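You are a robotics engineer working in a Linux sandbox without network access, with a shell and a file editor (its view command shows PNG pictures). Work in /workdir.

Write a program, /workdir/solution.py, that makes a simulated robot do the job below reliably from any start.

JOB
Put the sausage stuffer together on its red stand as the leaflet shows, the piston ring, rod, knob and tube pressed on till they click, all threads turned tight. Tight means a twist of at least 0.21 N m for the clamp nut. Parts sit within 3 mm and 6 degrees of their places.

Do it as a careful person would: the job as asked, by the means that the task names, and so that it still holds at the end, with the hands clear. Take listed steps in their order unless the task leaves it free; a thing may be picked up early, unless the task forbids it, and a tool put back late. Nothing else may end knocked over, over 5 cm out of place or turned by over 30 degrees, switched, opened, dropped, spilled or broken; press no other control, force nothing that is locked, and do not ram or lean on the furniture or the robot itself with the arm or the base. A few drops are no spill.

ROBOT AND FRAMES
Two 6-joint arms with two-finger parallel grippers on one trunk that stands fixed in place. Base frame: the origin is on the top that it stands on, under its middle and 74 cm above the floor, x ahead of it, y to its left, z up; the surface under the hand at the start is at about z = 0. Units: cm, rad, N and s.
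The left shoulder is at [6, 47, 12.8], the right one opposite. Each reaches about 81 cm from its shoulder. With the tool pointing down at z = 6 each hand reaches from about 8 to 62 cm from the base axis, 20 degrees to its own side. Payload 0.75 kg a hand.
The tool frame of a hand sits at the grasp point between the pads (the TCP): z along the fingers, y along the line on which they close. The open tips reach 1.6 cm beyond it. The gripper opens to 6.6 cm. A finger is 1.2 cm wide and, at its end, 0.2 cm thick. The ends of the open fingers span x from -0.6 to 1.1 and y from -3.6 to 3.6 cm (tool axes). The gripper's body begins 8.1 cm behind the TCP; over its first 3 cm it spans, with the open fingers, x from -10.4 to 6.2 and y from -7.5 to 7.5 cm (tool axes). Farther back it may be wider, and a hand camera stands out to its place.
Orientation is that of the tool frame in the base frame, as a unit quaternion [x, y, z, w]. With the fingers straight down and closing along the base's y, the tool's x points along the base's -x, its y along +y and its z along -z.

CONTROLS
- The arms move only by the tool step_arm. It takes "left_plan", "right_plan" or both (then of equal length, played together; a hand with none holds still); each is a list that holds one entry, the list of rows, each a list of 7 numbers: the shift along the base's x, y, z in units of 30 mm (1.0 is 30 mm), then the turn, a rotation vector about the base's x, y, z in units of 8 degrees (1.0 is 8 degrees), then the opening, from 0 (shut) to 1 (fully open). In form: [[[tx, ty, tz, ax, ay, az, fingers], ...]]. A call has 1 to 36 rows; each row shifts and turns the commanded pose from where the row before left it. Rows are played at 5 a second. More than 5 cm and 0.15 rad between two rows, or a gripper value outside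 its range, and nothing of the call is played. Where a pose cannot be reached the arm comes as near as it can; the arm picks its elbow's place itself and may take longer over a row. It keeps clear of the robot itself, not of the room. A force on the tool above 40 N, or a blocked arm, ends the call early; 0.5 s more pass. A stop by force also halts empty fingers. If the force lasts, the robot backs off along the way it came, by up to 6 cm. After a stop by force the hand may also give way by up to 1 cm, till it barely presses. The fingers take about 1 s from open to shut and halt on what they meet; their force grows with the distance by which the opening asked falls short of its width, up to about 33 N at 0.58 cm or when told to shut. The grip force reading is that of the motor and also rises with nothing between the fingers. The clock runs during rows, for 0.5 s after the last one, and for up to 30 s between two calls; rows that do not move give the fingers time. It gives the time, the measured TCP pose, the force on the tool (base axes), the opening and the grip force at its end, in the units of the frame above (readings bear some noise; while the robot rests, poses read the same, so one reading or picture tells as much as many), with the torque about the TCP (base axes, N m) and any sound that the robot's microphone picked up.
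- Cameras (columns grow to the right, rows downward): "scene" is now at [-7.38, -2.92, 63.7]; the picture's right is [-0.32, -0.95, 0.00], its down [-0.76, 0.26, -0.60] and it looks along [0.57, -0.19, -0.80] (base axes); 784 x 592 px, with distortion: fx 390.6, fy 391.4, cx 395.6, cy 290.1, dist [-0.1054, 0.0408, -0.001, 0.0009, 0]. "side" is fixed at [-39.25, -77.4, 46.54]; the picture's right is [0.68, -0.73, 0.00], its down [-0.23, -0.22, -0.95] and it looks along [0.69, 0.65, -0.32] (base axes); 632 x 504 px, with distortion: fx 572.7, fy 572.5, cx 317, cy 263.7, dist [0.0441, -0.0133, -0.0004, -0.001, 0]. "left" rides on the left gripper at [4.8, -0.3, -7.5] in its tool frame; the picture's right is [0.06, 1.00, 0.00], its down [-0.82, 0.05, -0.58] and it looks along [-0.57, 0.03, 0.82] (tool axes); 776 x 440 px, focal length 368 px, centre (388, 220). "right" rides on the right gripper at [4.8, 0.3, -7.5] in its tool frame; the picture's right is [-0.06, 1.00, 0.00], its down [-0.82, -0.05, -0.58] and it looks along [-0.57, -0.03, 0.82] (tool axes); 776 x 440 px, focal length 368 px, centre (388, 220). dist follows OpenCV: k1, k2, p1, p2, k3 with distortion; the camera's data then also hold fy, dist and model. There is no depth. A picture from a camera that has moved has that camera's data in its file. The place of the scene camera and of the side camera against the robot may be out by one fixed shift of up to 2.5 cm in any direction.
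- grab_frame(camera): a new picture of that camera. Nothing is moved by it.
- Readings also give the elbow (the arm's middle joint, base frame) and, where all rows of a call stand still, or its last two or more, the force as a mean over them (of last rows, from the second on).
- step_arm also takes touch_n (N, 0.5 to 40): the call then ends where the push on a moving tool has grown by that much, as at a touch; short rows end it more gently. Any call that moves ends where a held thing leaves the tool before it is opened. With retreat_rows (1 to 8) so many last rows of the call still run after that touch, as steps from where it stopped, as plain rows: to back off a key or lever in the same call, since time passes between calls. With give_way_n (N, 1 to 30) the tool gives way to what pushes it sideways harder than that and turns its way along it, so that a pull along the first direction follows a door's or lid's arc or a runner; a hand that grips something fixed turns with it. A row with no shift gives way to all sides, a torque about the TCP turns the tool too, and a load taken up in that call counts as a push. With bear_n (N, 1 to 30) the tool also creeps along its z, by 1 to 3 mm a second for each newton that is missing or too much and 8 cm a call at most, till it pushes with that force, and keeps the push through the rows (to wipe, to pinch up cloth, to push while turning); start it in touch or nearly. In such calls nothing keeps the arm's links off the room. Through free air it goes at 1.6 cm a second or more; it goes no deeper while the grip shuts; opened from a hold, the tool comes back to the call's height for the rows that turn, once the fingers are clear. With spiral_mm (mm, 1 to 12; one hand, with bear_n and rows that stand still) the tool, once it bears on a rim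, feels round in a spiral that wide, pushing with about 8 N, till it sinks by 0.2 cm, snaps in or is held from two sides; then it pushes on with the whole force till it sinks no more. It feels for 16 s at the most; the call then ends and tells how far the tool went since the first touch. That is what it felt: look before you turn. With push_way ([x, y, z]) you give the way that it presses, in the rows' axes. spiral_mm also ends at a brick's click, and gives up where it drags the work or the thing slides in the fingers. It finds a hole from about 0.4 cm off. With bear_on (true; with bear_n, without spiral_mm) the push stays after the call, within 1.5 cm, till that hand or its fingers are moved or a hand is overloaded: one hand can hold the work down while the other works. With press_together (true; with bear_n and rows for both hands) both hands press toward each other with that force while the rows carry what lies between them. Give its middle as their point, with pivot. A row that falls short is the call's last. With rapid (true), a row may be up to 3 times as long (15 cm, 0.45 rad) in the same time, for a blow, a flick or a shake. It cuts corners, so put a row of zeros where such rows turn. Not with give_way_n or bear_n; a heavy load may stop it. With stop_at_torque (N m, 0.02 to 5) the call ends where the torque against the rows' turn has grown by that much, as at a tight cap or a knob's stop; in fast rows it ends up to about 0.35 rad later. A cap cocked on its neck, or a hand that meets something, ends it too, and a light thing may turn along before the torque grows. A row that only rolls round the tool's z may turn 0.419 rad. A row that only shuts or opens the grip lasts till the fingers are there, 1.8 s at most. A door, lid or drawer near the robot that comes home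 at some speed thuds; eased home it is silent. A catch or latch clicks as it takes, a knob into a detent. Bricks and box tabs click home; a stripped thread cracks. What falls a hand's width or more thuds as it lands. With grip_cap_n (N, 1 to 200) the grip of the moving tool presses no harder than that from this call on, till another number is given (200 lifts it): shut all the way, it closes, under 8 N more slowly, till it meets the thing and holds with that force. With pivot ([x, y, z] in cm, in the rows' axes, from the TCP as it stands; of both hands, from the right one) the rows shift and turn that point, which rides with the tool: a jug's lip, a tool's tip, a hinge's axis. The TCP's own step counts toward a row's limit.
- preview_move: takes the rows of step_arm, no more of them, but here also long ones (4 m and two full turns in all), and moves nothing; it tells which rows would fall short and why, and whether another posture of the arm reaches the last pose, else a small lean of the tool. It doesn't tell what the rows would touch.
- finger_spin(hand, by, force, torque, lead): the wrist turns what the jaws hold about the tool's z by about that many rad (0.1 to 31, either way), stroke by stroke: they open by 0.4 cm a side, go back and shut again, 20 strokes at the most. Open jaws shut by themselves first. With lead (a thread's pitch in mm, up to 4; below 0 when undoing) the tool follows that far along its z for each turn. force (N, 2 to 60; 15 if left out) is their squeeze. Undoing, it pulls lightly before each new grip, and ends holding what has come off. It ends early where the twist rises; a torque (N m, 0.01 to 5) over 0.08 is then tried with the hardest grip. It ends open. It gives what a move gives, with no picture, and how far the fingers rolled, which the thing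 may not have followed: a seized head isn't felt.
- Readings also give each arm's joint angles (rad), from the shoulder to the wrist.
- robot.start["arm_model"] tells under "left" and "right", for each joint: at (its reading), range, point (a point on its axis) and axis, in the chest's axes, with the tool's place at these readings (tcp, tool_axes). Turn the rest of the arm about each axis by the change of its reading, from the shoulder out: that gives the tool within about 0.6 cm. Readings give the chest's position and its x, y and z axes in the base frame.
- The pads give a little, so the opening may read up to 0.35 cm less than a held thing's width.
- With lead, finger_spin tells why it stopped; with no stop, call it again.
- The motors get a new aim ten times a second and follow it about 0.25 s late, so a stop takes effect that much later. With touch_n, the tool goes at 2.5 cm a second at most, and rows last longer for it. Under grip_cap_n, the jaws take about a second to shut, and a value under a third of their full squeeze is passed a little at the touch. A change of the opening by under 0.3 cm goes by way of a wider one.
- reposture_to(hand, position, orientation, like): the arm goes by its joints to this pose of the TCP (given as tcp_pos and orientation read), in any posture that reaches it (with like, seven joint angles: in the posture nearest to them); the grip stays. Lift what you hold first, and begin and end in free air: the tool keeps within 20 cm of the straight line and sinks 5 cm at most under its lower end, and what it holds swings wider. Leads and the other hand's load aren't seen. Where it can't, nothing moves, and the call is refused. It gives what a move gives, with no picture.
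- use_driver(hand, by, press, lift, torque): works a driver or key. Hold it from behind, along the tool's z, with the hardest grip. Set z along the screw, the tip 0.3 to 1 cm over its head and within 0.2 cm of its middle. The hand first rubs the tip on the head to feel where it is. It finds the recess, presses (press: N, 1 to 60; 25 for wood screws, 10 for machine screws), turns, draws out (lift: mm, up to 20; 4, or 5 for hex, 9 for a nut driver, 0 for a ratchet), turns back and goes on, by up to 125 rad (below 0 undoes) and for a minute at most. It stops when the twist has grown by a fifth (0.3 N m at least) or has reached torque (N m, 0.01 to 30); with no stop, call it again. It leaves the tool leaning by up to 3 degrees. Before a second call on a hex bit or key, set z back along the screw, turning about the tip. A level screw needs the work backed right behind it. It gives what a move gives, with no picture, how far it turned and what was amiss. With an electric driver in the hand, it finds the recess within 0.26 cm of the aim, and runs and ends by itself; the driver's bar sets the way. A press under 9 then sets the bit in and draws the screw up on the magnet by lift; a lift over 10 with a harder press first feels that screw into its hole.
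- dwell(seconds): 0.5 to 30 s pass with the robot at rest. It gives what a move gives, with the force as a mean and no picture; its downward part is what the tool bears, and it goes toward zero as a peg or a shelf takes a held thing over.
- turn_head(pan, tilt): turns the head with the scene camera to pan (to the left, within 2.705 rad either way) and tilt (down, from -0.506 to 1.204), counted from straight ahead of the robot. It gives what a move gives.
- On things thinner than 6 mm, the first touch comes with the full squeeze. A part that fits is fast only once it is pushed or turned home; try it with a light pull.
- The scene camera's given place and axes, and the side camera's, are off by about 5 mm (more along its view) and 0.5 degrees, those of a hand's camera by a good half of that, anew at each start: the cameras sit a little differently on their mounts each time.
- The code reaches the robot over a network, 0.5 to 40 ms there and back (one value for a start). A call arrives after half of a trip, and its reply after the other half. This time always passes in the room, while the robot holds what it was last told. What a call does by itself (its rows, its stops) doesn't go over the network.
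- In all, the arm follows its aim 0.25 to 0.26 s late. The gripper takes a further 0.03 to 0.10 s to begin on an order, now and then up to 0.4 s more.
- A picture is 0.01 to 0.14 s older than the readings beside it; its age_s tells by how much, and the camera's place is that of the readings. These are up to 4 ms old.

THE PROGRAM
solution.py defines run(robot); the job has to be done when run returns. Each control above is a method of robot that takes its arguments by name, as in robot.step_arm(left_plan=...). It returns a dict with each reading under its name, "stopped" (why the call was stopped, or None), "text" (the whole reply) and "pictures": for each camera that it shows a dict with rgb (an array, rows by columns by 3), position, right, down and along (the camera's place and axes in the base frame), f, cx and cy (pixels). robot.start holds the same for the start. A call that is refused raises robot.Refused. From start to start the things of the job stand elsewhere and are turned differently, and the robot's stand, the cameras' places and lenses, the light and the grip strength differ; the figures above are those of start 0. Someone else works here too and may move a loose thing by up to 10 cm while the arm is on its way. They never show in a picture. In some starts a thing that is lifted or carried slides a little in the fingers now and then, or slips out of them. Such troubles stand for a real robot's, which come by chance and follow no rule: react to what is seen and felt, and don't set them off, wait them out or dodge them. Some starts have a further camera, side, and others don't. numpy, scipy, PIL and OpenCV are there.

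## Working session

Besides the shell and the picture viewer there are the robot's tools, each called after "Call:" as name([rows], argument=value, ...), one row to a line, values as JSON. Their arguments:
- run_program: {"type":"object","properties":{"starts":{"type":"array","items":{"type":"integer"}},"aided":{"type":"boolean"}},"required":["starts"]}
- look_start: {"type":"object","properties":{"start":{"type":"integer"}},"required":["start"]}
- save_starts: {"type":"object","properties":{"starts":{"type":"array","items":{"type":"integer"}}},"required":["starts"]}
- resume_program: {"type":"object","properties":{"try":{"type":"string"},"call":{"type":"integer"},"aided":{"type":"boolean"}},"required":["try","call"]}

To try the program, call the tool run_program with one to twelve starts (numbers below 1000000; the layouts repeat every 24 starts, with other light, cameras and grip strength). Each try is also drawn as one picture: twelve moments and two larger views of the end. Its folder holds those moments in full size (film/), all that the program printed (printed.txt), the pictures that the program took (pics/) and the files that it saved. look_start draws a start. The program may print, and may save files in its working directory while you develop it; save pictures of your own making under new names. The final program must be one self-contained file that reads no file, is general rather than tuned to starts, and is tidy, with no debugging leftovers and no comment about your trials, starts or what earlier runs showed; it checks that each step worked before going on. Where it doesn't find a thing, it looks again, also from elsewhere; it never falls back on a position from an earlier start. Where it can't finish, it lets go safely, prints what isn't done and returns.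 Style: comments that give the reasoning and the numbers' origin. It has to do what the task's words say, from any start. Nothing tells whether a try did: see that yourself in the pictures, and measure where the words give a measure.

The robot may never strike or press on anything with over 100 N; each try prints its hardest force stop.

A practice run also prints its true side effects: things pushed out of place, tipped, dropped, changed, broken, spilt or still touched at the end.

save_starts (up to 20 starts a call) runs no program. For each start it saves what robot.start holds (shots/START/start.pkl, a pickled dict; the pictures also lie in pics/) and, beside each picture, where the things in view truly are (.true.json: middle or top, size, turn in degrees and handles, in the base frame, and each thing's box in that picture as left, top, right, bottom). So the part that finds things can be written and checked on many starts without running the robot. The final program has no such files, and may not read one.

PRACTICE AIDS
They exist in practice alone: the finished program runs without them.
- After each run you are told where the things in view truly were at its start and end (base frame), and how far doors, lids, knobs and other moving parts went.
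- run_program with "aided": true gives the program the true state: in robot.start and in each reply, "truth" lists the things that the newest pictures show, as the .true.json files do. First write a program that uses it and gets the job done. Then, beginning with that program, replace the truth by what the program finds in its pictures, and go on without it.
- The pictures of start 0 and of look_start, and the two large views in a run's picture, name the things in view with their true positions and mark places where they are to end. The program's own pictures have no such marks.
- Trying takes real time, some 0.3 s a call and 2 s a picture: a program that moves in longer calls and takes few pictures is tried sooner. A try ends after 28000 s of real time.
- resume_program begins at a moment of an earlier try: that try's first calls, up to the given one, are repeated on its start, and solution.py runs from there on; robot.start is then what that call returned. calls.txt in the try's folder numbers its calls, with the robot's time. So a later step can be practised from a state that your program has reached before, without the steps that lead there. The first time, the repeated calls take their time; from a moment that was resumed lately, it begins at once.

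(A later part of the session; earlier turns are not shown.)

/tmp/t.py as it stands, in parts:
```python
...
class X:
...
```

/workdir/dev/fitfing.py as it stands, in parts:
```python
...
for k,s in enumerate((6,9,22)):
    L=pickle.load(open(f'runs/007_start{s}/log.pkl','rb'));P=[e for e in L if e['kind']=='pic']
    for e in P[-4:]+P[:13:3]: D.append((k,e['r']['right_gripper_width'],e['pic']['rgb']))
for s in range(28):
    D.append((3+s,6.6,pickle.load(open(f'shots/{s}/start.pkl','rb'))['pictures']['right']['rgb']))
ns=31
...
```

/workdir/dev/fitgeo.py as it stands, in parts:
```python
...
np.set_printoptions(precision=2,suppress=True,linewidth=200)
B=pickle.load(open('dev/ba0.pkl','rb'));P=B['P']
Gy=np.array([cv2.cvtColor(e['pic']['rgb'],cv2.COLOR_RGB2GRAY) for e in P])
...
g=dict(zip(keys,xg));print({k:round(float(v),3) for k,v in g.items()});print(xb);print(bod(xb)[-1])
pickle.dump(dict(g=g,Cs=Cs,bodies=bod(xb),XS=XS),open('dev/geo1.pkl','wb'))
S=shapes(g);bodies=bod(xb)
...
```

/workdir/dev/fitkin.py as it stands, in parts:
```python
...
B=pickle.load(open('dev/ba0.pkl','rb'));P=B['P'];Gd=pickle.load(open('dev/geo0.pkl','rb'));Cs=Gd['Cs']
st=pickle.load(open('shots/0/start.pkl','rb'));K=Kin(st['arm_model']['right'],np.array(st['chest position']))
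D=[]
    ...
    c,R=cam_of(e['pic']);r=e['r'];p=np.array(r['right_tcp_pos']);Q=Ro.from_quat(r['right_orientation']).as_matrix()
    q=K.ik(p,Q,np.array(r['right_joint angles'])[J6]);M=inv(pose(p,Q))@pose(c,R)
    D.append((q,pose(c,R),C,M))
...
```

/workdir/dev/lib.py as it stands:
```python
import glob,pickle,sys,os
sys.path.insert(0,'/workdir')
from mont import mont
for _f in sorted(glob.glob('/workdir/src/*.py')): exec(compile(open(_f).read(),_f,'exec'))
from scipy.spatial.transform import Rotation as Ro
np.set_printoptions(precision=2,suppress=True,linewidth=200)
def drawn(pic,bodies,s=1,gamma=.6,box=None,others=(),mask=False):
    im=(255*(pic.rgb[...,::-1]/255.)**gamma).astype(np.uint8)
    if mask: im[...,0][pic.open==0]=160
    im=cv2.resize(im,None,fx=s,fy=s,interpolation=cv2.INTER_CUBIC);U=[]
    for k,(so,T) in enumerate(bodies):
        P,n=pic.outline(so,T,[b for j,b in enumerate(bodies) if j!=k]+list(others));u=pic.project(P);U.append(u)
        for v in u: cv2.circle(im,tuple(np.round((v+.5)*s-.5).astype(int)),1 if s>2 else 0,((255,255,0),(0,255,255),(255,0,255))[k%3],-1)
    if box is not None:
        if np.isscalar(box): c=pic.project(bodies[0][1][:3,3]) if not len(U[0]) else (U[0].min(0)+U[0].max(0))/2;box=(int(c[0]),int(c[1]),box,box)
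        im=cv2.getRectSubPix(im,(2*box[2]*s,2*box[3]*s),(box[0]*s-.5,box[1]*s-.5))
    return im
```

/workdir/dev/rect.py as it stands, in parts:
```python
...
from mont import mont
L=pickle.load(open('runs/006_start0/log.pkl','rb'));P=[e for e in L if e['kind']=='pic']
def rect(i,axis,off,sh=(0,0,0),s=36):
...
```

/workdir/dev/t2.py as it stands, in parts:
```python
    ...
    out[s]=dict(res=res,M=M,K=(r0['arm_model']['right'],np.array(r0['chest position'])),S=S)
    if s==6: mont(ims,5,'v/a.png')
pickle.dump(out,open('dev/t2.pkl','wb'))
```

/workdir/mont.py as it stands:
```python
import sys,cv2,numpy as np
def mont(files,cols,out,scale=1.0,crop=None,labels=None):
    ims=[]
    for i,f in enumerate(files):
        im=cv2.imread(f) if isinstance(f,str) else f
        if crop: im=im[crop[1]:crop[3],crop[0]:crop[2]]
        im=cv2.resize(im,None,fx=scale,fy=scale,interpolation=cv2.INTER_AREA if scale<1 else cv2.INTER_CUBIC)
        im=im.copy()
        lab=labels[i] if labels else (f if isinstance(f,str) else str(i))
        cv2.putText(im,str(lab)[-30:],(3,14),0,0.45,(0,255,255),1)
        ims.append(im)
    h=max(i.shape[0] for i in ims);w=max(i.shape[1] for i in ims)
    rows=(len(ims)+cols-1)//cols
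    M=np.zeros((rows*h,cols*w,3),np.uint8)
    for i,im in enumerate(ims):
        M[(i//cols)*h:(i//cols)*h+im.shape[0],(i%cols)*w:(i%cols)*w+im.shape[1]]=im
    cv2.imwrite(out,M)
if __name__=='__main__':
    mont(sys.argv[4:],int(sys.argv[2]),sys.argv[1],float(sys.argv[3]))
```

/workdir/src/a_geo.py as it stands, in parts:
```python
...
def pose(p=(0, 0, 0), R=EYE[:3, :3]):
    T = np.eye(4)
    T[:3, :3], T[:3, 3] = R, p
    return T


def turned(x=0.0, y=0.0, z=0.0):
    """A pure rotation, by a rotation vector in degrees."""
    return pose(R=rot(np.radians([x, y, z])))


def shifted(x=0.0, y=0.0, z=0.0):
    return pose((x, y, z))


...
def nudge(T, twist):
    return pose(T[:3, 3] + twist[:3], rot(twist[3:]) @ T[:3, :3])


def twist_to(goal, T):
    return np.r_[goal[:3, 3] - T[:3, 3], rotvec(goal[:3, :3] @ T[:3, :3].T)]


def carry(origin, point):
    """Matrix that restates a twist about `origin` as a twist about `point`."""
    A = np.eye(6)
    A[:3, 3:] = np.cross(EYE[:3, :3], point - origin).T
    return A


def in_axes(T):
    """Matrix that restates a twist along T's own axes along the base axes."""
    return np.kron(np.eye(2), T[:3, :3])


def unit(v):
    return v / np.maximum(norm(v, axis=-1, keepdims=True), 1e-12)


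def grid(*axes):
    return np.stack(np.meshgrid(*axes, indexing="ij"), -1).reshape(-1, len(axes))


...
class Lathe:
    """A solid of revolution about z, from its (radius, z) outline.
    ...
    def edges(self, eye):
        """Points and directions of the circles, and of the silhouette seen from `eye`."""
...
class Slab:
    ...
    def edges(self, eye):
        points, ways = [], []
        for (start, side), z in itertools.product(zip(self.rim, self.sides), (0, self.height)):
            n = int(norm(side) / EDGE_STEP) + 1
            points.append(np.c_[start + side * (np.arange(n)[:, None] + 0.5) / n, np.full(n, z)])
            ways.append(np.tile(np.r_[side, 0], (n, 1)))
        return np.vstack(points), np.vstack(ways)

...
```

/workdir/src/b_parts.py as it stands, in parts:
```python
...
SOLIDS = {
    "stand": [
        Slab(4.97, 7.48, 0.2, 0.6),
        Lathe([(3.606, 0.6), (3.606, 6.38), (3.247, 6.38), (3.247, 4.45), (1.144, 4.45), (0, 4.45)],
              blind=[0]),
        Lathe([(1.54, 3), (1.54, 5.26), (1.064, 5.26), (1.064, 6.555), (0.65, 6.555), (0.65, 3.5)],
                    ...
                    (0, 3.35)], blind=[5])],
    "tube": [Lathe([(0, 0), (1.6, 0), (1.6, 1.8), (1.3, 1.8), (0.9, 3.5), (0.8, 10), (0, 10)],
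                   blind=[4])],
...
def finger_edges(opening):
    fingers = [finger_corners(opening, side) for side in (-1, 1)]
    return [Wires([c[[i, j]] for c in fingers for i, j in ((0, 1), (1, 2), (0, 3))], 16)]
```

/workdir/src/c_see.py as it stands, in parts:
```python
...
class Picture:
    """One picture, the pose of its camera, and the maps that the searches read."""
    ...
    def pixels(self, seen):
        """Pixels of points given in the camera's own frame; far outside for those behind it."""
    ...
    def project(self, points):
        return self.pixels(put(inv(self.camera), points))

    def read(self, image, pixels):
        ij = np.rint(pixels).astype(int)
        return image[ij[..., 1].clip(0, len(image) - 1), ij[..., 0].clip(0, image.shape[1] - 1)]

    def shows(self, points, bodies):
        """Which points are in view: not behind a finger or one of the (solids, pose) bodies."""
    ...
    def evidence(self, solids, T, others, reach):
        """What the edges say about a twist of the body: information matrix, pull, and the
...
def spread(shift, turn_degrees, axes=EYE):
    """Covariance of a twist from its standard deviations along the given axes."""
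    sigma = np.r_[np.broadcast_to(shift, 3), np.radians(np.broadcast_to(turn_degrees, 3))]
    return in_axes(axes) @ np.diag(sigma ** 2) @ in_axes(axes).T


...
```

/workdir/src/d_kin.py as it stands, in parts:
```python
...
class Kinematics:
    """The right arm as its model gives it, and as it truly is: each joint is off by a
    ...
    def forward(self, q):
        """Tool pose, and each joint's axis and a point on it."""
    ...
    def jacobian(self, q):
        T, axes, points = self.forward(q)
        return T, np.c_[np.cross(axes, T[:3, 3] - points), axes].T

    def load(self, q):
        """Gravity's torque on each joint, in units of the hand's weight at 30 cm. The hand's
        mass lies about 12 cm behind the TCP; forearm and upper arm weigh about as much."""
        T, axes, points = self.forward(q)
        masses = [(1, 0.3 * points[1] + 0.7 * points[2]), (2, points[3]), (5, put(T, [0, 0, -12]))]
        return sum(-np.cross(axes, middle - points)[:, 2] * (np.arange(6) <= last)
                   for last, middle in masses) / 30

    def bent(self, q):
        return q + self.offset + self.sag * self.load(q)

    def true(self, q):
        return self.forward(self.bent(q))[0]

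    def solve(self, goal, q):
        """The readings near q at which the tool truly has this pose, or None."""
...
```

```bash
cd /workdir; sed -i 's/if s==6: mont/if s==9: mont/' dev/t2.py; python dev/t2.py >/dev/null; cat > dev/t3.py <<'E'
exec(open('/workdir/dev/lib.py').read())
O=pickle.load(open('dev/t2.pkl','rb'))
for s,o in O.items():
  for src in('q','cam'):
    K=Kinematics(*o['K']);qs=[]
    for r in o['res']:
        p=Picture(dict(r['pic'],rgb=np.zeros((9,9,3)))).camera;u,_,v=np.linalg.svd(p[:3,:3]);p[:3,:3]=u@v
        qs.append(r['q'] if src=='q' else K.solve(p@inv(MOUNT),r['q']))
    x=np.zeros(21);sig=np.r_[[.05]*6,[.02]*6,[.03]*3,[.002]*3,3,3,.2]
    for it in range(5):
        K.offset,K.sag=x[:6],x[6:12];M=nudge(o['M'],x[12:18]);S=nudge(o['S'],np.r_[x[18:20],0,0,0,x[20]]);A=np.diag(1/sig**2);b=-x/sig**2;R=[]
        for r,q in zip(o['res'],qs):
            T,J=K.jacobian(K.bent(q));C=T@M;e=twist_to(S,C@r['Z']);Jq=carry(T[:3,3],S[:3,3])@J
            G=np.c_[Jq,Jq*K.load(q),carry(C[:3,3],S[:3,3])@in_axes(T),-np.eye(6)[:,[0,1,5]]]
            cov=inv(in_axes(S)@r['H']@in_axes(S).T)+Jq@Jq.T*.0006**2+spread(.01,.03);W=inv(cov);c=e@W@e;W=W/(1+c/30)
            A+=G.T@W@G;b+=G.T@W@e;R.append(np.r_[e[:3]*10,np.degrees(e[3:]),c])
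        x+=np.linalg.solve(A,b)
    R=np.array(R);print(s,src,'off',x[:6]*1e3,'sag',x[6:12]*1e3,'mount',x[12:15]*10,np.degrees(x[15:18]),'stand',S[:2,3],np.degrees(x[20]));print('  rms',np.sqrt((R**2).mean(0)),R[:,6].round())
  print('sd',np.sqrt(np.diag(inv(A)))[:12]*1e3)
E
python dev/t3.py
```

```text
6 q off [ -1.8    2.18 -18.43  15.55   1.36  11.81] sag [  0.     0.41   9.42 -12.7    6.26   0.01] mount [ 0.29 -0.14 -0.22] [-0.21  0.11  0.02] stand [ 35.84 -15.51] 0.2661143824362493
  rms [ 0.33  0.53  0.44  0.09  0.12  0.14 10.82] [ 6. 23.  7.  1.  5.  9.  7.  5. 10.  8.  5. 23.  2.]
6 cam off [ -1.58   1.29 -14.91  15.46   1.29  11.29] sag [ 0.    0.49  7.57 -9.69  0.76  0.03] mount [ 0.28 -0.03 -0.13] [-0.2   0.03  0.01] stand [ 35.85 -15.53] 0.277623142427798
  rms [0.31 0.39 0.26 0.08 0.1  0.12 8.75] [ 5. 21.  5.  2.  6.  4.  6.  6.  6. 11.  3. 15.  3.]
sd [39.71  1.58  9.28  0.38  0.86  2.2  20.    0.39  5.28  3.85  5.93 20.  ]
9 q off [  3.37  -1.21 -24.8  -60.33  -7.59   9.96] sag [ 0.    6.81  3.55 63.46  1.28 -0.  ] mount [ 1.08  0.12 -0.42] [-0.33  0.01 -0.01] stand [ 31.21 -16.65] -1.6602086291008462
  rms [  1.97   2.71   2.17   1.02   0.94   0.73 713.61] [1302.  508.  295.  429.  884.  629.  414.  328. 1421.  282.  185.  113.  892.]
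9 cam off [  3.13  -4.96 -19.47 -60.15  -7.04   6.84] sag [ 0.    7.15  1.96 67.93  0.4  -0.  ] mount [ 1.08  0.11 -0.43] [-0.33  0.   -0.  ] stand [ 31.18 -16.7 ] -1.4765720657741568
  rms [  1.96   2.77   2.11   1.03   0.96   0.73 710.04] [1334.  512.  256.  394.  870.  567.  472.  280. 1477.  310.  250.  106.  749.]
sd [40.91  5.08 16.84  1.44  2.04  4.04 20.    1.36  9.88 11.98 14.05 20.  ]
22 q off [-10.06  -7.73  -6.91 -19.87 -18.78  17.45] sag [ 0.    1.56  5.64 14.01 21.81  0.08] mount [ 0.32 -0.05  0.32] [-0.23  0.13  0.01] stand [ 31.63 -16.27] -1.0683881470933136
  rms [  0.8    0.59   0.87   1.18   0.56   0.13 370.65] [   2.    6.    8.    2.   12. 1052.  218.  793.    5.    6.   34.    6.    8.]
22 cam off [-10.26  -6.79  -3.08 -20.24 -20.55  17.41] sag [ 0.    1.58  3.1   7.6  14.32  0.05] mount [ 0.26 -0.11  0.3 ] [-0.26  0.08  0.02] stand [ 31.65 -16.21] -1.0599475084237504
  rms [  0.69   0.65   0.72   1.2    0.56   0.12 370.25] [   1.    3.   10.    2.    4. 1033.  208.  819.    3.    8.   22.    7.    2.]
sd [40.7   1.86  7.7   0.52  0.95  2.29 20.    0.49  4.36  4.73  5.82 20.  ]
```

View /workdir/v/a.png

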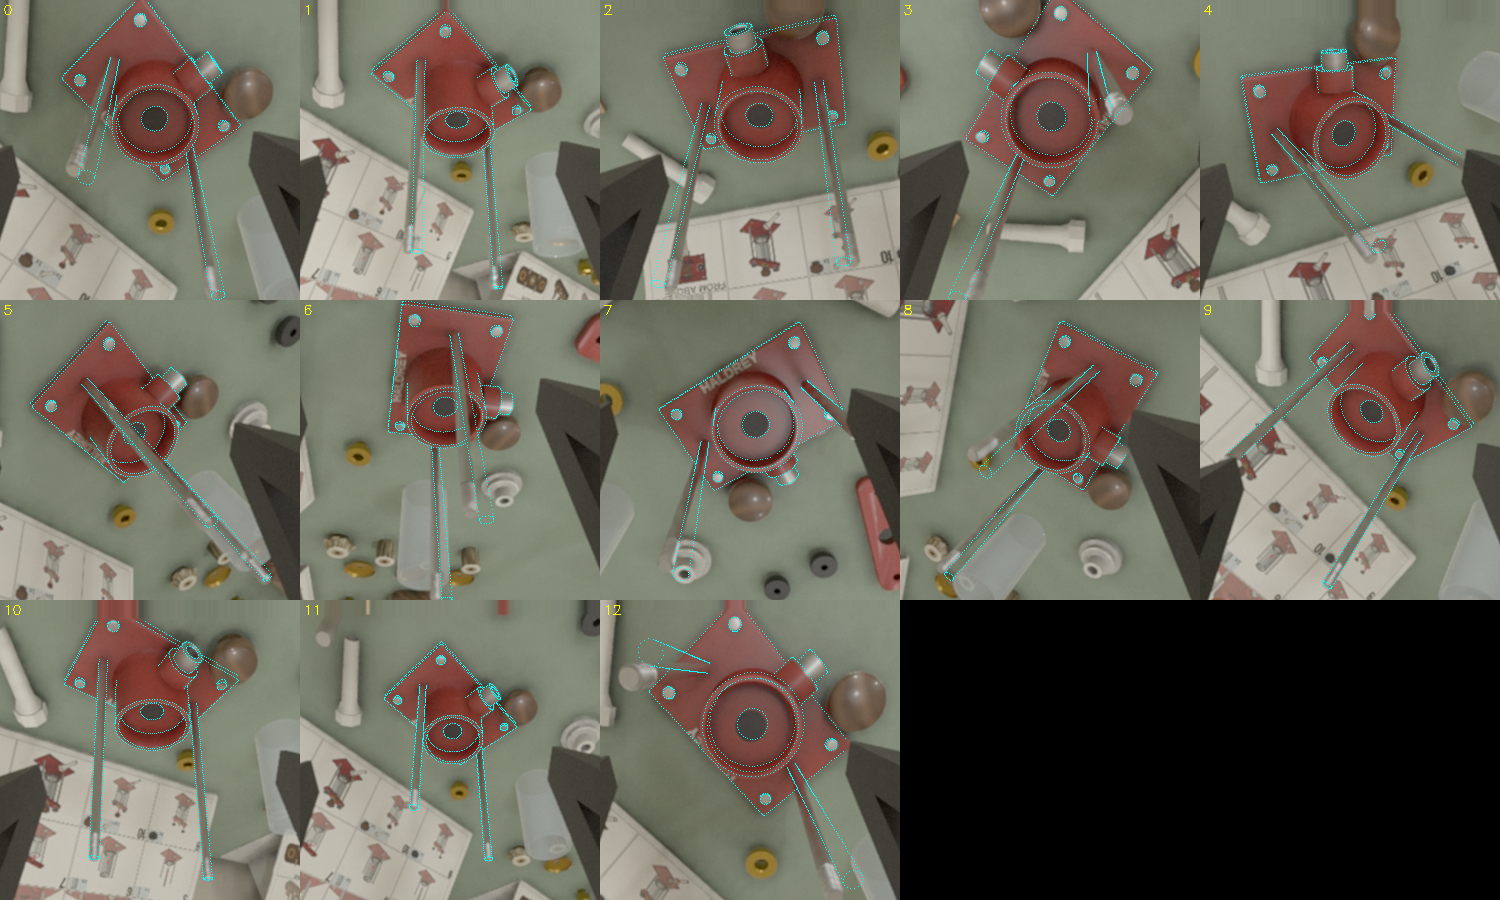

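```bash
cd /workdir; cat > dev/t2.py <<'E'
exec(open('/workdir/dev/lib.py').read())
def redmap(pic,table):
    L=np.log(cv2.GaussianBlur(pic.rgb.astype(np.float32),(0,0),1.5)+6)-table
    return ((L[...,0]-L[...,1]>0.7)&(L[...,2]-L[...,1]>-0.3)).astype(np.float32)
out={}
for s in(6,9,22):
    L=pickle.load(open(f'runs/007_start{s}/log.pkl','rb'));P=[e for e in L if e['kind']=='pic' and e['tag']=='stand'];r0=L[0]['r']
    K=Kinematics(r0['arm_model']['right'],np.array(r0['chest position']))
    d=dict(P[0]['pic']);d['rgb']=np.percentile([e['pic']['rgb'] for e in P],75,axis=0).astype(np.uint8)
    T,sh,cov=fit([Picture(d,MOUNT)],finger_edges(6.6),EYE,spread(.3,.2),reaches=(30,30,20,12,8,4))
    T,sh,cov=fit([Picture(e['pic'],MOUNT) for e in P],finger_edges(6.6),EYE,spread(.3,.2),reaches=(4,3,2),start=T)
    M0=M=inv(T)@MOUNT
    S0=S=pose(L[0]['S']);obs=[];pics=[];qs=[]
    for e in P:
        q=np.array(e['r']['right_joint angles'])[JOINTS];p=Picture(e['pic']).camera;u,_,v=np.linalg.svd(p[:3,:3]);p[:3,:3]=u@v;q=K.solve(p@inv(MOUNT),q)
        pic=Picture(e['pic'],K.true(q)@M,M,6.6);pics.append(pic);qs.append(q)
        tb=np.median(np.log(pic.rgb[:120].reshape(-1,3)+6.),0);red=redmap(pic,tb)*pic.open
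        uv=grid(np.arange(0,776,4),np.arange(0,440,4));rays=unit(np.c_[(uv-pic.centre)/368,np.ones(len(uv))])@pic.camera[:3,:3].T
        t=np.min([so.hit(put(inv(S),pic.camera[:3,3]),rays@S[:3,:3]) for so in SOLIDS['stand'][:2]],0);m=np.isfinite(t).reshape(194,110).T.astype(np.uint8)
        tm=m-0.7*(cv2.dilate(m,np.ones((7,7)))-m.astype(np.float32));x,y,w,h=cv2.boundingRect((tm!=0).astype(np.uint8));tm=tm[y:y+h,x:x+w].astype(np.float32)
        sc=cv2.matchTemplate(np.pad((red-0.3*pic.open)[::4,::4],30).astype(np.float32),tm,cv2.TM_CCORR)[y:y+61,x:x+61];j,i=np.unravel_index(sc.argmax(),sc.shape);sft=4*np.array([i-30,j-30])
        dist=put(inv(pic.camera),S[:3,3])[2];T=pose(S[:3,3]+pic.camera[:3,:2]@sft*dist/368,S[:3,:3])
        obs.append((inv(pic.camera)@T,in_axes(T).T@inv(spread([.4,.4,3],10,pic.camera))@in_axes(T),np.zeros(6)))
    x=np.zeros(21);sig=np.r_[[.05]*6,[.02]*6,[.03]*3,[.002]*3,3,3,.2]
    for reach in(12,12,8,8,6,6,4,4,3,3,2,2,2,2,0):
        for it in range(2):
            A=np.diag(1/sig**2);b=-x/sig**2;R=[]
            for (Z,H,pull),q in zip(obs,qs):
                T,J=K.jacobian(K.bent(q));C=T@M;e=twist_to(C@Z,S);Jq=carry(T[:3,3],S[:3,3])@J
                G=np.c_[-Jq,-Jq*K.load(q),-carry(C[:3,3],S[:3,3])@in_axes(T),np.eye(6)[:,[0,1,5]]]
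                H=in_axes(S)@H@in_axes(S).T;b0=in_axes(S)@pull+H@e
                Sg=Jq@Jq.T*.0006**2+spread(.01,.03);F=inv(np.eye(6)+H@Sg)
                A+=G.T@F@H@G;b+=G.T@F@b0;m=np.linalg.solve(H,b0);R.append(np.r_[m[:3]*10,np.degrees(m[3:]),m@F@b0,np.linalg.solve(Jq,m)*1e3])
            x+=np.linalg.solve(A,b);K.offset,K.sag=x[:6],x[6:12];M=nudge(M0,x[12:18]);S=nudge(S0,np.r_[x[18:20],0,0,0,x[20]])
        if reach==0:break
        sh=[]
        for i,(pic,q) in enumerate(zip(pics,qs)):
            T,J=K.jacobian(K.bent(q));pic.camera=T@M;Jq=carry(T[:3,3],S[:3,3])@J
            T,s_,_=fit([pic],SOLIDS['stand'],S,Jq@Jq.T*(.001*reach)**2+spread(.01,.03),reaches=(max(reach,4),reach));H,pull,s_=pic.evidence(SOLIDS['stand'],T,(),reach);sh.append(s_)
            obs[i]=(inv(pic.camera)@T,in_axes(T).T@H@in_axes(T),in_axes(T).T@pull)
        print(reach,round(np.mean(sh),2),end='; ')
    R=np.array(R);print('\n',s,'off',x[:6]*1e3,'sag',x[6:12]*1e3,'mount',x[12:15]*10,np.degrees(x[15:18]),'stand',S[:2,3],np.degrees(x[20]));print('  rms',np.sqrt((R**2).mean(0)))
    print(np.c_[R,sh,[K.load(q)[1:5] for q in qs]])
    out[s]=dict(K=K.__dict__,M=M,S=S,obs=obs,qs=qs)
    mont([drawn(p,[(SOLIDS['stand'],p.camera@o[0])],box=150) for p,o in zip(pics,obs)],5,f'v/c{s}.png')
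pickle.dump(out,open('dev/t2.pkl','wb'))
E
time python dev/t2.py
```

```text
12 0.65; 12 0.67; 8 0.73; 8 0.73; 6 0.77; 6 0.77; 4 0.82; 4 0.82; 3 0.84; 3 0.84; 2 0.85; 2 0.85; 2 0.85; 2 0.85; 
 6 off [ -1.56   1.84 -14.05  15.37   1.46  11.62] sag [ 0.    0.31  6.92 -8.93 -0.5   0.03] mount [ 0.26 -0.03 -0.14] [-0.21  0.04  0.01] stand [ 35.85 -15.53] 0.2572925915320267
  rms [0.25 0.33 0.27 0.06 0.07 0.08 4.57 2.51 2.26 2.58 1.67 1.51 3.56]
[[ -0.09  -0.28   0.44  -0.02  -0.05   0.01   4.61   0.73  -1.3    0.17  -0.86   0.76   0.38   0.86   2.21   1.64  -0.    -0.  ]
 [  0.19   0.15   0.2   -0.07   0.07   0.18   7.04  -7.07   3.71  -4.15   4.65   2.16 -10.34   0.75   0.37   1.76   0.     0.11]
 [ -0.19   0.22  -0.09   0.06   0.06  -0.09   3.58  -0.86   0.33  -0.85   1.35   0.02   0.83   0.83   2.56   1.66   0.05   0.  ]
 [ -0.45   0.04   0.09  -0.01   0.06   0.03   2.28   0.09   0.48  -1.01   0.78   1.38   0.01   0.89   3.05   1.64  -0.05   0.  ]
 [ -0.43  -0.23  -0.16  -0.03  -0.03   0.09   4.38   0.57  -1.31   1.49  -0.49   0.14  -1.15   0.86   1.33   1.73  -0.09   0.07]
 [  0.1   -0.    -0.52  -0.06   0.05  -0.07   3.58   1.02   0.87   0.04  -0.53  -0.89   2.12   0.83   1.98   1.63  -0.12  -0.03]
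 [ -0.15  -0.04  -0.3   -0.09  -0.01  -0.08   4.17   2.16  -0.85   0.96  -1.71  -0.66   3.43   0.82   2.12   1.68  -0.07   0.01]
 [ -0.14  -0.46  -0.16   0.03   0.07  -0.03   5.49  -1.75  -1.08   2.21   1.26  -0.8   -0.85   0.95   2.96   1.64   0.04   0.01]
 [  0.07   0.06  -0.29  -0.08   0.09  -0.03   3.92  -0.28   3.37  -3.02   0.34   1.66  -0.19   0.83   1.17   1.75   0.07   0.09]
 [  0.21   0.85  -0.11   0.09  -0.1    0.06   6.55   1.72  -0.69   2.53  -1.25  -3.05   2.15   0.83   2.03   1.63   0.12  -0.03]
 [  0.3    0.26   0.4    0.02  -0.01   0.05   1.98  -2.14  -0.06  -0.97   0.88  -0.35  -3.2    0.81   0.6    1.74   0.09   0.08]
 [  0.28   0.4    0.22  -0.08   0.09   0.11   5.85  -3.62   5.83  -6.55   1.69   2.82  -4.92   0.86   0.65   1.55   0.     0.07]
 [ -0.23  -0.1   -0.09   0.01   0.08  -0.03   2.57  -0.86   0.53  -0.45   1.09   0.78  -0.2    0.9    3.09   1.58  -0.    -0.06]]
12 0.62; 12 0.63; 8 0.71; 8 0.71; 6 0.75; 6 0.75; 4 0.79; 4 0.79; 3 0.81; 3 0.81; 2 0.81; 2 0.81; 2 0.81; 2 0.81; 
 9 off [  7.32 -11.95  -1.06 -71.91 -35.58   7.5 ] sag [ 0.    2.    4.24 28.92  3.19 -0.02] mount [0.09 0.01 0.67] [-0.27  0.12  0.  ] stand [ 31.89 -16.48] -1.115218228232097
  rms [0.32 0.38 0.54 0.06 0.06 0.07 6.59 1.77 1.2  2.21 1.13 1.66 2.52]
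[[-0.14 -0.18  0.45 -0.02 -0.04  0.02  3.87  0.92 -0.81 -0.55 -0.71  1.23  0.45  0.86  1.89  1.65 -0.   -0.  ]
 [ 0.21 -0.06 -0.2  -0.05 -0.02  0.03  1.29 -0.69  0.87 -0.02 -0.03 -0.49 -1.43  0.71  0.06  1.73  0.    0.11]
 [ 0.08 -0.23 -0.87 -0.07 -0.09  0.02 10.96  1.99 -0.1   4.05 -1.93 -2.77  2.22  0.76  2.26  1.66  0.05  0.  ]
 [ 0.24  0.37  0.24  0.04 -0.08 -0.01  2.49  0.84 -0.67  0.1  -0.75 -0.94  0.75  0.85  2.74  1.65 -0.04  0.  ]
 [ 0.44 -0.2   0.46  0.01 -0.05  0.07  5.59 -2.33  0.05 -1.22  0.7   1.43 -3.46  0.84  1.01  1.72 -0.09  0.06]
 [ 0.55  0.36  0.5   0.05 -0.03 -0.12  6.17 -0.34 -0.59 -0.39  0.99 -0.44  1.66  0.74  1.74  1.63 -0.12 -0.04]
 [ 0.62  0.29  0.9   0.07 -0.06 -0.07  7.29 -0.77 -0.43 -1.91  0.68  0.83  0.67  0.79  1.86  1.67 -0.07  0.01]
 [ 0.27 -0.09 -0.01 -0.01 -0.05  0.04  1.5   0.17 -0.4   0.59 -0.66 -0.77 -0.44  0.95  2.67  1.66  0.04  0.01]
 [-0.2  -0.02  0.46 -0.   -0.   -0.14  8.21  3.37  0.03 -1.55 -2.21  3.33  5.19  0.86  0.87  1.75  0.07  0.09]
 [-0.16 -0.78 -0.84 -0.13 -0.13 -0.04 10.82  3.5   1.09  3.61 -1.54 -0.12  4.86  0.77  1.79  1.62  0.11 -0.04]
 [ 0.36 -0.59 -0.69 -0.04 -0.07  0.11  8.67 -1.22 -3.18  4.51 -0.32 -2.03 -2.81  0.75  0.34  1.73  0.1   0.07]
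 [ 0.15  0.6  -0.27 -0.01 -0.01  0.04  3.28  1.47  1.33  0.3  -0.47 -1.47  0.71  0.83  0.38  1.52  0.    0.06]
 [-0.02 -0.26  0.01 -0.12 -0.01  0.02  5.16  1.14  1.71 -2.31 -1.33  2.15  0.6   0.87  2.78  1.59 -0.   -0.06]]
12 0.53; 12 0.64; 8 0.72; 8 0.73; 6 0.76; 6 0.76; 4 0.81; 4 0.82; 3 0.84; 3 0.84; 2 0.86; 2 0.86; 2 0.86; 2 0.86; 
 22 off [-10.03  -6.07  -4.96 -21.03 -18.91  18.11] sag [ 0.    1.67  2.94 14.64 13.03  0.03] mount [ 0.1  -0.04  0.55] [-0.29  0.12  0.01] stand [ 31.68 -16.2 ] -1.1027081895301911
  rms [0.46 0.47 0.32 0.06 0.05 0.07 6.11 2.98 1.24 1.56 1.45 1.75 3.38]
[[ 0.05 -0.3   0.02 -0.06 -0.02 -0.01  1.66  0.76  0.33 -0.65 -0.97  0.93  0.72  0.91  1.7   1.65 -0.   -0.01]
 [ 0.09  0.46 -0.02  0.04 -0.03  0.07  1.78 -1.94 -0.16  1.02  1.39 -1.82 -2.92  0.77 -0.12  1.71  0.01  0.11]
 [-0.34 -0.66 -0.26 -0.12 -0.07 -0.09 10.35  2.92  0.7   0.88 -1.98  0.92  4.31  0.82  2.08  1.66  0.05  0.  ]
 [ 0.55  0.14  0.1   0.02 -0.08 -0.01  2.54  0.08 -0.21 -0.06 -0.8  -0.92  0.05  0.87  2.55  1.66 -0.05  0.  ]
 [ 0.22  0.1   0.57  0.03  0.02  0.03  3.57 -2.05  1.25 -2.55  1.18  2.08 -1.99  0.87  0.82  1.72 -0.09  0.06]
 [ 1.11  0.58  0.07  0.01 -0.07 -0.07 10.65  1.34  1.07 -1.18  0.32 -2.06  1.95  0.86  1.56  1.62 -0.11 -0.04]
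 [ 0.75  0.46  0.12  0.01 -0.07 -0.06  5.35  1.2   0.24 -0.64 -0.33 -1.32  2.05  0.86  1.67  1.67 -0.07  0.01]
 [ 0.26 -0.75  0.06 -0.09 -0.06 -0.08  6.7   0.42 -0.53  0.33 -1.95  0.98  1.35  0.92  2.47  1.66  0.04  0.01]
 [-0.35 -0.19  0.27 -0.06  0.02 -0.    3.44  1.93  0.53 -1.94 -0.9   2.84  1.19  0.87  0.66  1.74  0.07  0.09]
 [-0.47 -0.7  -0.63 -0.13  0.01  0.    6.53  1.42  0.87  1.08  0.28  0.89  1.15  0.84  1.63  1.62  0.11 -0.05]
 [ 0.25 -0.22 -0.66 -0.02 -0.01  0.19  9.72 -6.05 -3.8   3.77  2.26 -3.44 -8.62  0.82  0.17  1.71  0.1   0.06]
 [-0.16  0.5   0.08  0.01 -0.07  0.03  3.43  7.25 -0.85  1.12 -2.83 -0.91  5.39  0.86  0.17  1.48  0.    0.07]
 [ 0.12 -0.36  0.1  -0.06 -0.02 -0.06  2.35  0.26  0.2  -0.62 -0.73  1.    1.22  0.9   2.56  1.6  -0.   -0.06]]
real	0m14.701s
user	0m15.648s
sys	0m0.159s
```

```bash
cd /workdir; cat > dev/t4.py <<'E'
exec(open('/workdir/dev/lib.py').read())
B=pickle.load(open('dev/ba0.pkl','rb'));P=B['P'];Cs=pickle.load(open('dev/geo1.pkl','rb'))['Cs']
def tube_pose(t):
    return shifted(*t['centre'])@turned(z=t['yaw']-90)@turned(y=t['tilt'])@shifted(z=-5)
T=tube_pose([t for t in P[0]['truth'] if 'tube' in t['name']][0]);c=[]
for i,(e,C) in enumerate(zip(P,Cs)):
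    p=Picture(e['pic'],C,MOUNT,6.6);X=put(T,[[0,0,0],[0,0,5],[0,0,10]])
    if p.shows(X,[]).all(): c.append((norm(X[1]-C[:3,3]),i,p))
c.sort(key=lambda a:a[0]);print([(round(a[0]),a[1]) for a in c])
mont([drawn(p,[(SOLIDS['tube'],T)],s=3,box=85) for _,_,p in c[:6]],3,'v/a.png')
E
python dev/t4.py
```

```text
[(19, 38), (20, 39), (39, 16), (40, 13), (40, 11), (41, 19), (41, 18), (42, 14), (44, 9), (45, 10), (45, 21), (48, 12)]
```

View /workdir/v/a.png

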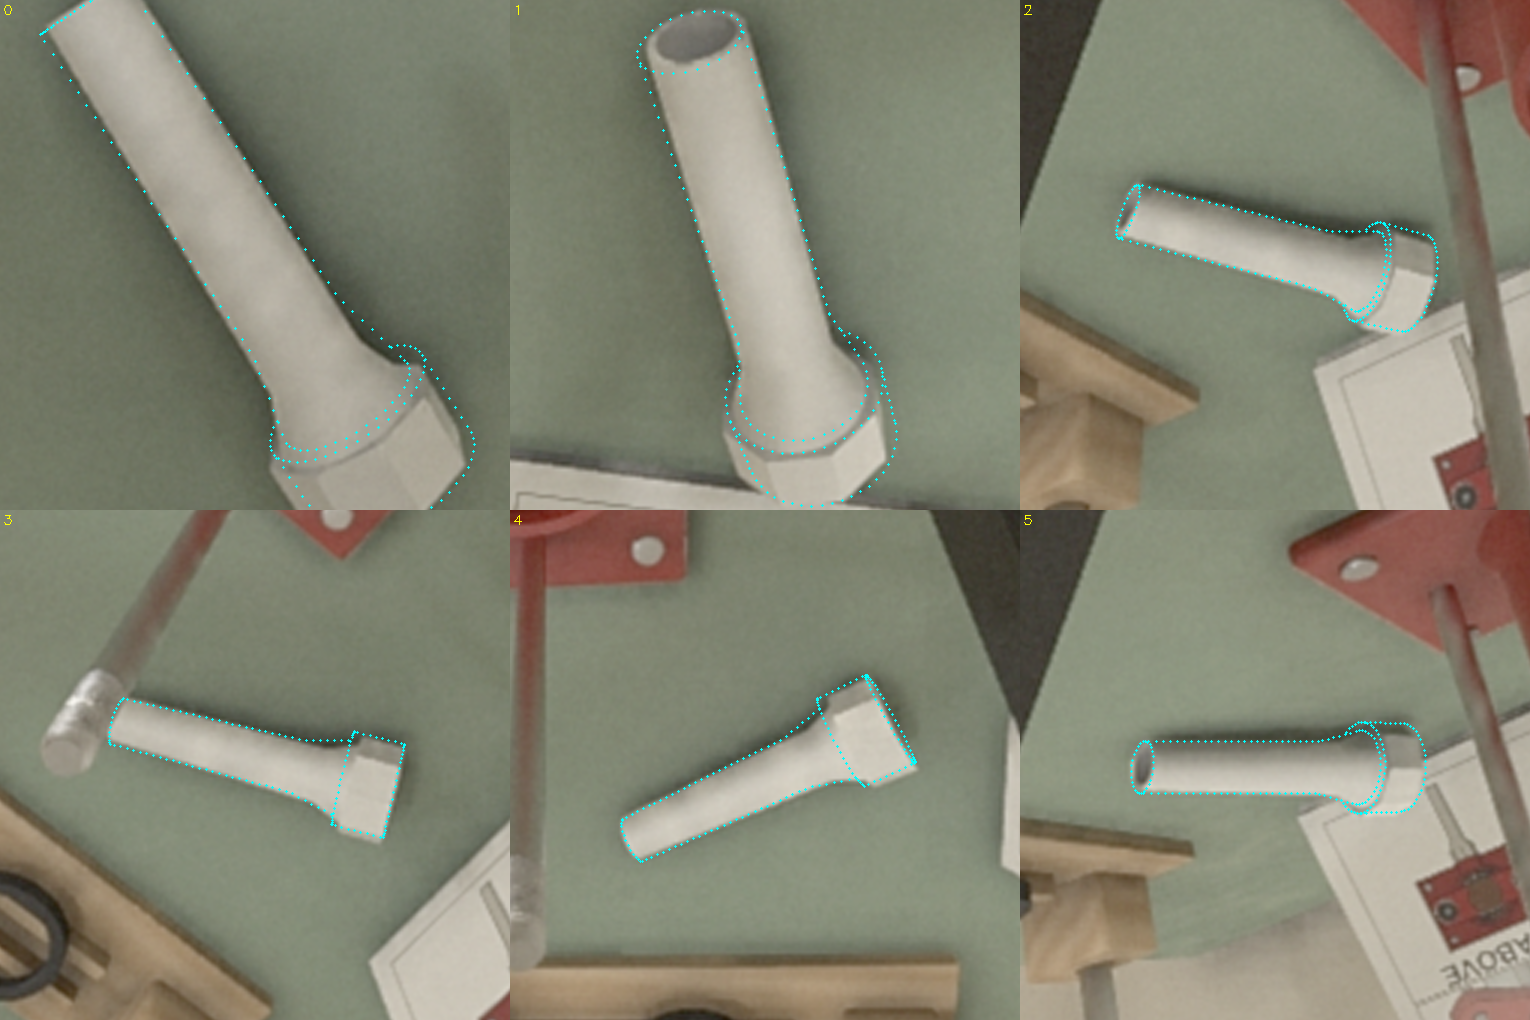

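```bash
cd /workdir; python - <<'E'
import re
s=open('src/b_parts.py').read()
a=s.index('    "tube": [');b=s.index('}\n',a)
s=s[:a]+'''    "tube": [Lathe([(0, 0), (1.58, 0), (1.58, 1.6), (1.4, 1.6), (0.9, 2.8), (0.78, 10), (0, 10)],
                   blind=[3, 4])],
'''+s[b:]
open('src/b_parts.py','w').write(s)
E
cat >> dev/lib.py <<'E'
NAMES={'base seal':'seal','stuffer barrel':'barrel','piston':'piston','yoke bar':'yoke','guide bush':'bush','piston ring':'ring','push rod':'rod','clamp nut':'nut','palm knob':'knob','stuffing tube':'tube'}
def true_pose(t):
    if t['name']=='stuffing tube': return shifted(*t['centre'])@turned(z=t['yaw']-90)@turned(y=t['tilt'])@shifted(z=-5)
    return shifted(*t['centre'][:2],t['foot_top_z'][0])@turned(z=t['yaw'])
def true_bodies(truth): return [(NAMES[t['name']],true_pose(t)) for t in truth if t['name'] in NAMES]
E
cat > dev/col.py <<'E'
exec(open('/workdir/dev/lib.py').read())
import json
D=[]
def add(pic,bodies,tag,shifts=None):
    L=np.log(cv2.GaussianBlur(pic.rgb.astype(np.float32),(0,0),1)+6)
    G=grid(np.arange(12,46,.5),np.arange(-36,8,.5),[0.]);G=G[pic.shows(G,[])]
    if len(G)<500: return
    tb=np.median(pic.read(L,pic.project(G)),0);L=L-tb
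    D.append(('table',tag,pic.read(L,pic.project(G[::10])),tb))
    for k,(n,T) in enumerate(bodies):
        X=put(T,np.vstack([s.edges(np.array([9.,9,30]))[0] for s in SOLIDS[n]]));u=pic.project(X)
        if not pic.shows(X,[]).all() and n not in('rod','stand'): continue
        lo,hi=np.clip(u.min(0).astype(int),0,800),np.clip(u.max(0).astype(int),0,800);uv=grid(np.arange(lo[0]-2,hi[0]+3),np.arange(lo[1]-2,hi[1]+3))
        xy=(uv-pic.centre)/pic.focal
        for _ in range(5): xy+=(uv-pic.pixels(np.c_[xy,np.ones(len(xy))]))/pic.focal
        rays=unit(np.c_[xy,np.ones(len(uv))])@pic.camera[:3,:3].T
        t=np.array([np.min([s.hit(put(inv(U),pic.camera[:3,3]),rays@U[:3,:3]) for s in SOLIDS[m]],0) for m,U in bodies])
        m=(np.isfinite(t[k])&(t.argmin(0)==k)&(pic.read(pic.open,uv)>0)).reshape(hi[0]-lo[0]+5,-1);m=cv2.erode(m.astype(np.uint8),np.ones((3,3))).ravel()>0
        if m.sum()>3:
            v=pic.read(L,uv[m]);D.append((n,tag,v[np.random.randint(0,len(v),150)],tb))
for s in range(28):
    p=Picture(pickle.load(open(f'shots/{s}/start.pkl','rb'))['pictures']['scene']);th=[t for t in json.load(open(glob.glob(f'shots/{s}/pics/*scene*.true.json')[0]))['things'] if t['name'] in NAMES and 'box' in t]
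    from scipy.optimize import least_squares
    C=p.camera.copy();X=np.array([t['centre'] for t in th]);U=np.array([(np.array(t['box'][:2])+t['box'][2:])/2-.5 for t in th])
    def f(x): p.camera=nudge(C,x);return np.r_[(p.project(X)-U).ravel(),x[3:]/.01]
    r=least_squares(f,np.zeros(6),loss='soft_l1');f(r.x);add(p,true_bodies(th),'s%d'%s)
O=pickle.load(open('dev/t2.pkl','rb'))
for s,o in O.items():
    L=pickle.load(open(f'runs/007_start{s}/log.pkl','rb'));K=Kinematics.__new__(Kinematics);K.__dict__=o['K']
    for e in [e for e in L if e['kind']=='pic'][:17]:
        q=np.array(e['r']['right_joint angles'])[JOINTS];add(Picture(e['pic'],K.true(q)@o['M'],o['M'],6.6),true_bodies(e['truth'])+[('stand',o['S'])],'h%d'%s)
pickle.dump(D,open('dev/col.pkl','wb'))
import matplotlib;matplotlib.use('Agg');import matplotlib.pyplot as plt
fig,ax=plt.subplots(2,2,figsize=(15,12))
for n in ['table']+list(SOLIDS):
  for r,c in enumerate('sh'):
    V=[d[2] for d in D if d[0]==n and d[1][0]==c]
    if not V: continue
    v=np.vstack(V);F=np.c_[v[:,1],v[:,0]-v[:,1],v[:,2]-v[:,1]];print(n,c,len(V),np.percentile(F,[10,50,90],axis=0).T.round(2).tolist())
    F=F[np.random.randint(0,len(F),500)];ax[r,0].plot(F[:,1],F[:,2],'.',ms=3,label=n,color=plt.cm.tab20(2*list(['table']+list(SOLIDS)).index(n)%19));ax[r,1].plot(F[:,1],F[:,0],'.',ms=3,color=plt.cm.tab20(2*list(['table']+list(SOLIDS)).index(n)%19))
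ax[1,0].legend(markerscale=4);plt.tight_layout();plt.savefig('v/a.png',dpi=80)
print([(d[1],np.exp(d[3]).round()) for d in D if d[0]=='table' and d[1]=='h6'])
E
python dev/col.py
```

```text
Traceback (most recent call last):
  File "/workdir/dev/col.py", line 33, in <module>
    import matplotlib;matplotlib.use('Agg');import matplotlib.pyplot as plt
    ^^^^^^^^^^^^^^^^^
ModuleNotFoundError: No module named 'matplotlib'
```

```bash
cd /workdir; python - <<'E'
s=open('dev/col.py').read();open('dev/col.py','w').write(s[:s.index('import matplotlib')])
E
cat > dev/col2.py <<'E'
exec(open('/workdir/dev/lib.py').read())
D=pickle.load(open('dev/col.pkl','rb'));im=np.full((900,1400,3),255,np.uint8)
C=[(0,160,0),(0,0,255),(0,140,255),(200,200,0),(0,0,0),(255,0,0),(255,0,255),(120,120,255),(0,200,200),(100,100,100),(20,60,120),(255,180,180)]
for k,n in enumerate(['table']+list(SOLIDS)):
  cv2.putText(im,n,(5,15+15*k),0,.5,C[k])
  for r,c in enumerate('sh'):
    V=[d[2] for d in D if d[0]==n and d[1][0]==c]
    if not V: continue
    v=np.vstack(V);F=np.c_[v[:,1],v[:,0]-v[:,1],v[:,2]-v[:,1]];print(n,c,len(V),np.percentile(F,[10,50,90],axis=0).T.astype(float).round(2).tolist())
    for f in F[np.random.randint(0,len(F),600)]:
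        cv2.circle(im,(int(150+330*f[1]),int(450*r+100-250*f[2])),1,C[k],-1);cv2.circle(im,(int(850+330*f[1]),int(450*r+180-150*f[0])),1,C[k],-1)
cv2.imwrite('v/a.png',im)
print([np.exp(d[3]).round().tolist() for d in D if d[0]=='table' and d[1]=='h6'])
E
python dev/col2.py
```

```text
table s 28 [[-0.85, -0.0, 0.12], [-0.03, -0.01, 0.86], [-0.02, 0.01, 0.07]]
table h 51 [[-0.92, -0.0, 0.18], [-0.08, -0.03, 0.89], [-0.03, 0.0, 0.1]]
stand h 51 [[-1.42, -0.91, -0.21], [0.1, 0.86, 1.23], [-0.04, 0.04, 0.13]]
seal s 28 [[-0.41, -0.27, -0.17], [0.61, 0.68, 0.71], [-0.49, -0.42, -0.35]]
seal h 6 [[-0.75, -0.29, -0.03], [0.22, 0.64, 0.73], [-0.55, -0.42, -0.08]]
piston s 27 [[0.08, 0.27, 0.41], [0.07, 0.09, 0.11], [0.11, 0.13, 0.15]]
piston h 14 [[-0.13, 0.23, 0.47], [-0.03, 0.06, 0.1], [0.01, 0.12, 0.14]]
ring s 28 [[-1.37, -1.12, -0.8], [0.13, 0.22, 0.26], [-0.08, -0.02, 0.04]]
ring h 5 [[-1.35, -0.89, -0.24], [0.05, 0.14, 0.22], [-0.12, 0.01, 0.14]]
rod s 28 [[-0.36, -0.17, 0.06], [0.08, 0.13, 0.29], [-0.13, 0.01, 0.08]]
rod h 25 [[-0.27, -0.09, 0.11], [-0.03, 0.1, 0.27], [-0.13, -0.01, 0.07]]
barrel s 28 [[0.1, 0.18, 0.27], [0.01, 0.03, 0.06], [0.12, 0.14, 0.16]]
barrel h 15 [[0.11, 0.25, 0.45], [-0.05, -0.01, 0.03], [0.03, 0.15, 0.17]]
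yoke s 28 [[-0.94, -0.78, -0.61], [0.73, 0.95, 1.04], [-0.0, 0.04, 0.09]]
yoke h 9 [[-0.93, -0.69, -0.33], [0.41, 0.83, 1.01], [-0.01, 0.05, 0.14]]
bush s 28 [[-0.85, -0.24, -0.06], [0.27, 0.34, 0.4], [-0.98, -0.79, -0.53]]
bush h 35 [[-0.66, -0.22, -0.01], [-0.05, 0.17, 0.37], [-1.07, -0.52, 0.01]]
nut s 56 [[-1.17, -0.89, -0.67], [0.04, 0.09, 0.13], [0.04, 0.11, 0.14]]
nut h 39 [[-1.17, -0.73, -0.02], [-0.06, 0.02, 0.09], [0.0, 0.06, 0.14]]
knob s 28 [[-0.75, -0.57, -0.34], [0.25, 0.33, 0.38], [-0.13, -0.07, 0.03]]
knob h 29 [[-0.8, -0.45, 0.04], [-0.03, 0.27, 0.34], [-0.15, -0.06, 0.06]]
tube s 28 [[0.03, 0.39, 0.52], [0.08, 0.1, 0.12], [0.08, 0.12, 0.14]]
tube h 20 [[-0.45, 0.37, 0.61], [-0.03, 0.06, 0.11], [0.0, 0.1, 0.14]]
[[98.0, 98.0, 76.0], [95.0, 95.0, 73.0], [86.0, 86.0, 65.0], [91.0, 90.0, 70.0], [84.0, 83.0, 64.0], [96.0, 97.0, 75.0], [95.0, 96.0, 74.0], [98.0, 97.0, 76.0], [96.0, 99.0, 76.0], [102.0, 97.0, 75.0], [91.0, 90.0, 69.0], [103.0, 105.0, 80.0], [96.0, 95.0, 74.0], [94.0, 100.0, 77.0], [94.0, 92.0, 70.0], [98.0, 100.0, 77.0], [102.0, 106.0, 82.0]]
```

```bash
cd /workdir; cat > dev/t5.py <<'E'
exec(open('/workdir/dev/lib.py').read())
X=pickle.load(open('dev/geo1.pkl','rb'))['XS'];X=X[(X[:,0]>50)&(X[:,0]<70)&(np.abs(X[:,1]+18)<21)&(X[:,2]>0.5)]
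from scipy.optimize import least_squares
r=least_squares(lambda c:c[0]+c[1]*(X[:,1]+18.5)+c[2]*X[:,2]-X[:,0],[51,0,.3],loss='cauchy',f_scale=.2);print(len(X),r.x,X.max(0))
L=pickle.load(open('runs/006_start0/log.pkl','rb'));P=[e for e in L if e['kind']=='pic'];print([(i,e['cam']) for i,e in enumerate(P) if e['cam']!='right'])
L=pickle.load(open('runs/005_start0/log.pkl','rb'));P=[e for e in L if e['kind']=='pic'];print([(i,e['cam']) for i,e in enumerate(P) if e['cam']!='right'])
ims=[]
for s,c in((0,'side'),(0,'scene')):
    st=pickle.load(open(f'shots/{s}/start.pkl','rb'));p=Picture(st['pictures'][c]);K=Kinematics(st['arm_model']['right'],np.array(st['chest position']))
    T,ax,pt=K.forward(K.rest);im=cv2.resize((255*(p.rgb[...,::-1]/255.)**.5).astype(np.uint8),None,fx=2,fy=2,interpolation=cv2.INTER_CUBIC)
    for a in [pt[2]+(pt[4]-pt[2])*t for t in np.linspace(0,1,7)]+[put(T,[0,0,-z]) for z in(12,16)]+[pt[1]+(pt[2]-pt[1])*t for t in np.linspace(0,1,5)]:
        u=p.project(a);cv2.circle(im,tuple(np.int32(2*u)),int(2*3*p.focal[0]/put(inv(p.camera),a)[2]),(0,255,255),1)
    for cx,cy,r,z in((6,-47,12,2),(6,-47,7,8),(0,0,5.5,1)):
        a=np.linspace(0,6.3,60);cv2.polylines(im,[np.int32(2*p.project(np.c_[cx+r*np.cos(a),cy+r*np.sin(a),z+0*a]))],True,(255,0,255))
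    ims.append(im[:1008,:1264] if c=='side' else im[:1184,600:])
mont(ims,2,'v/a.png',.7)
E
python dev/t5.py
```

```text
461 [51.16 -0.03  0.58] [63.38  0.88 20.19]
[(0, 'left'), (1, 'left'), (2, 'left'), (3, 'left'), (4, 'left'), (5, 'left'), (6, 'left'), (7, 'left')]
[(0, 'left'), (1, 'left'), (2, 'left'), (3, 'left'), (4, 'left'), (5, 'left'), (7, 'left'), (8, 'left'), (9, 'left'), (10, 'left'), (11, 'left'), (13, 'left'), (14, 'left'), (16, 'left'), (17, 'left')]
```

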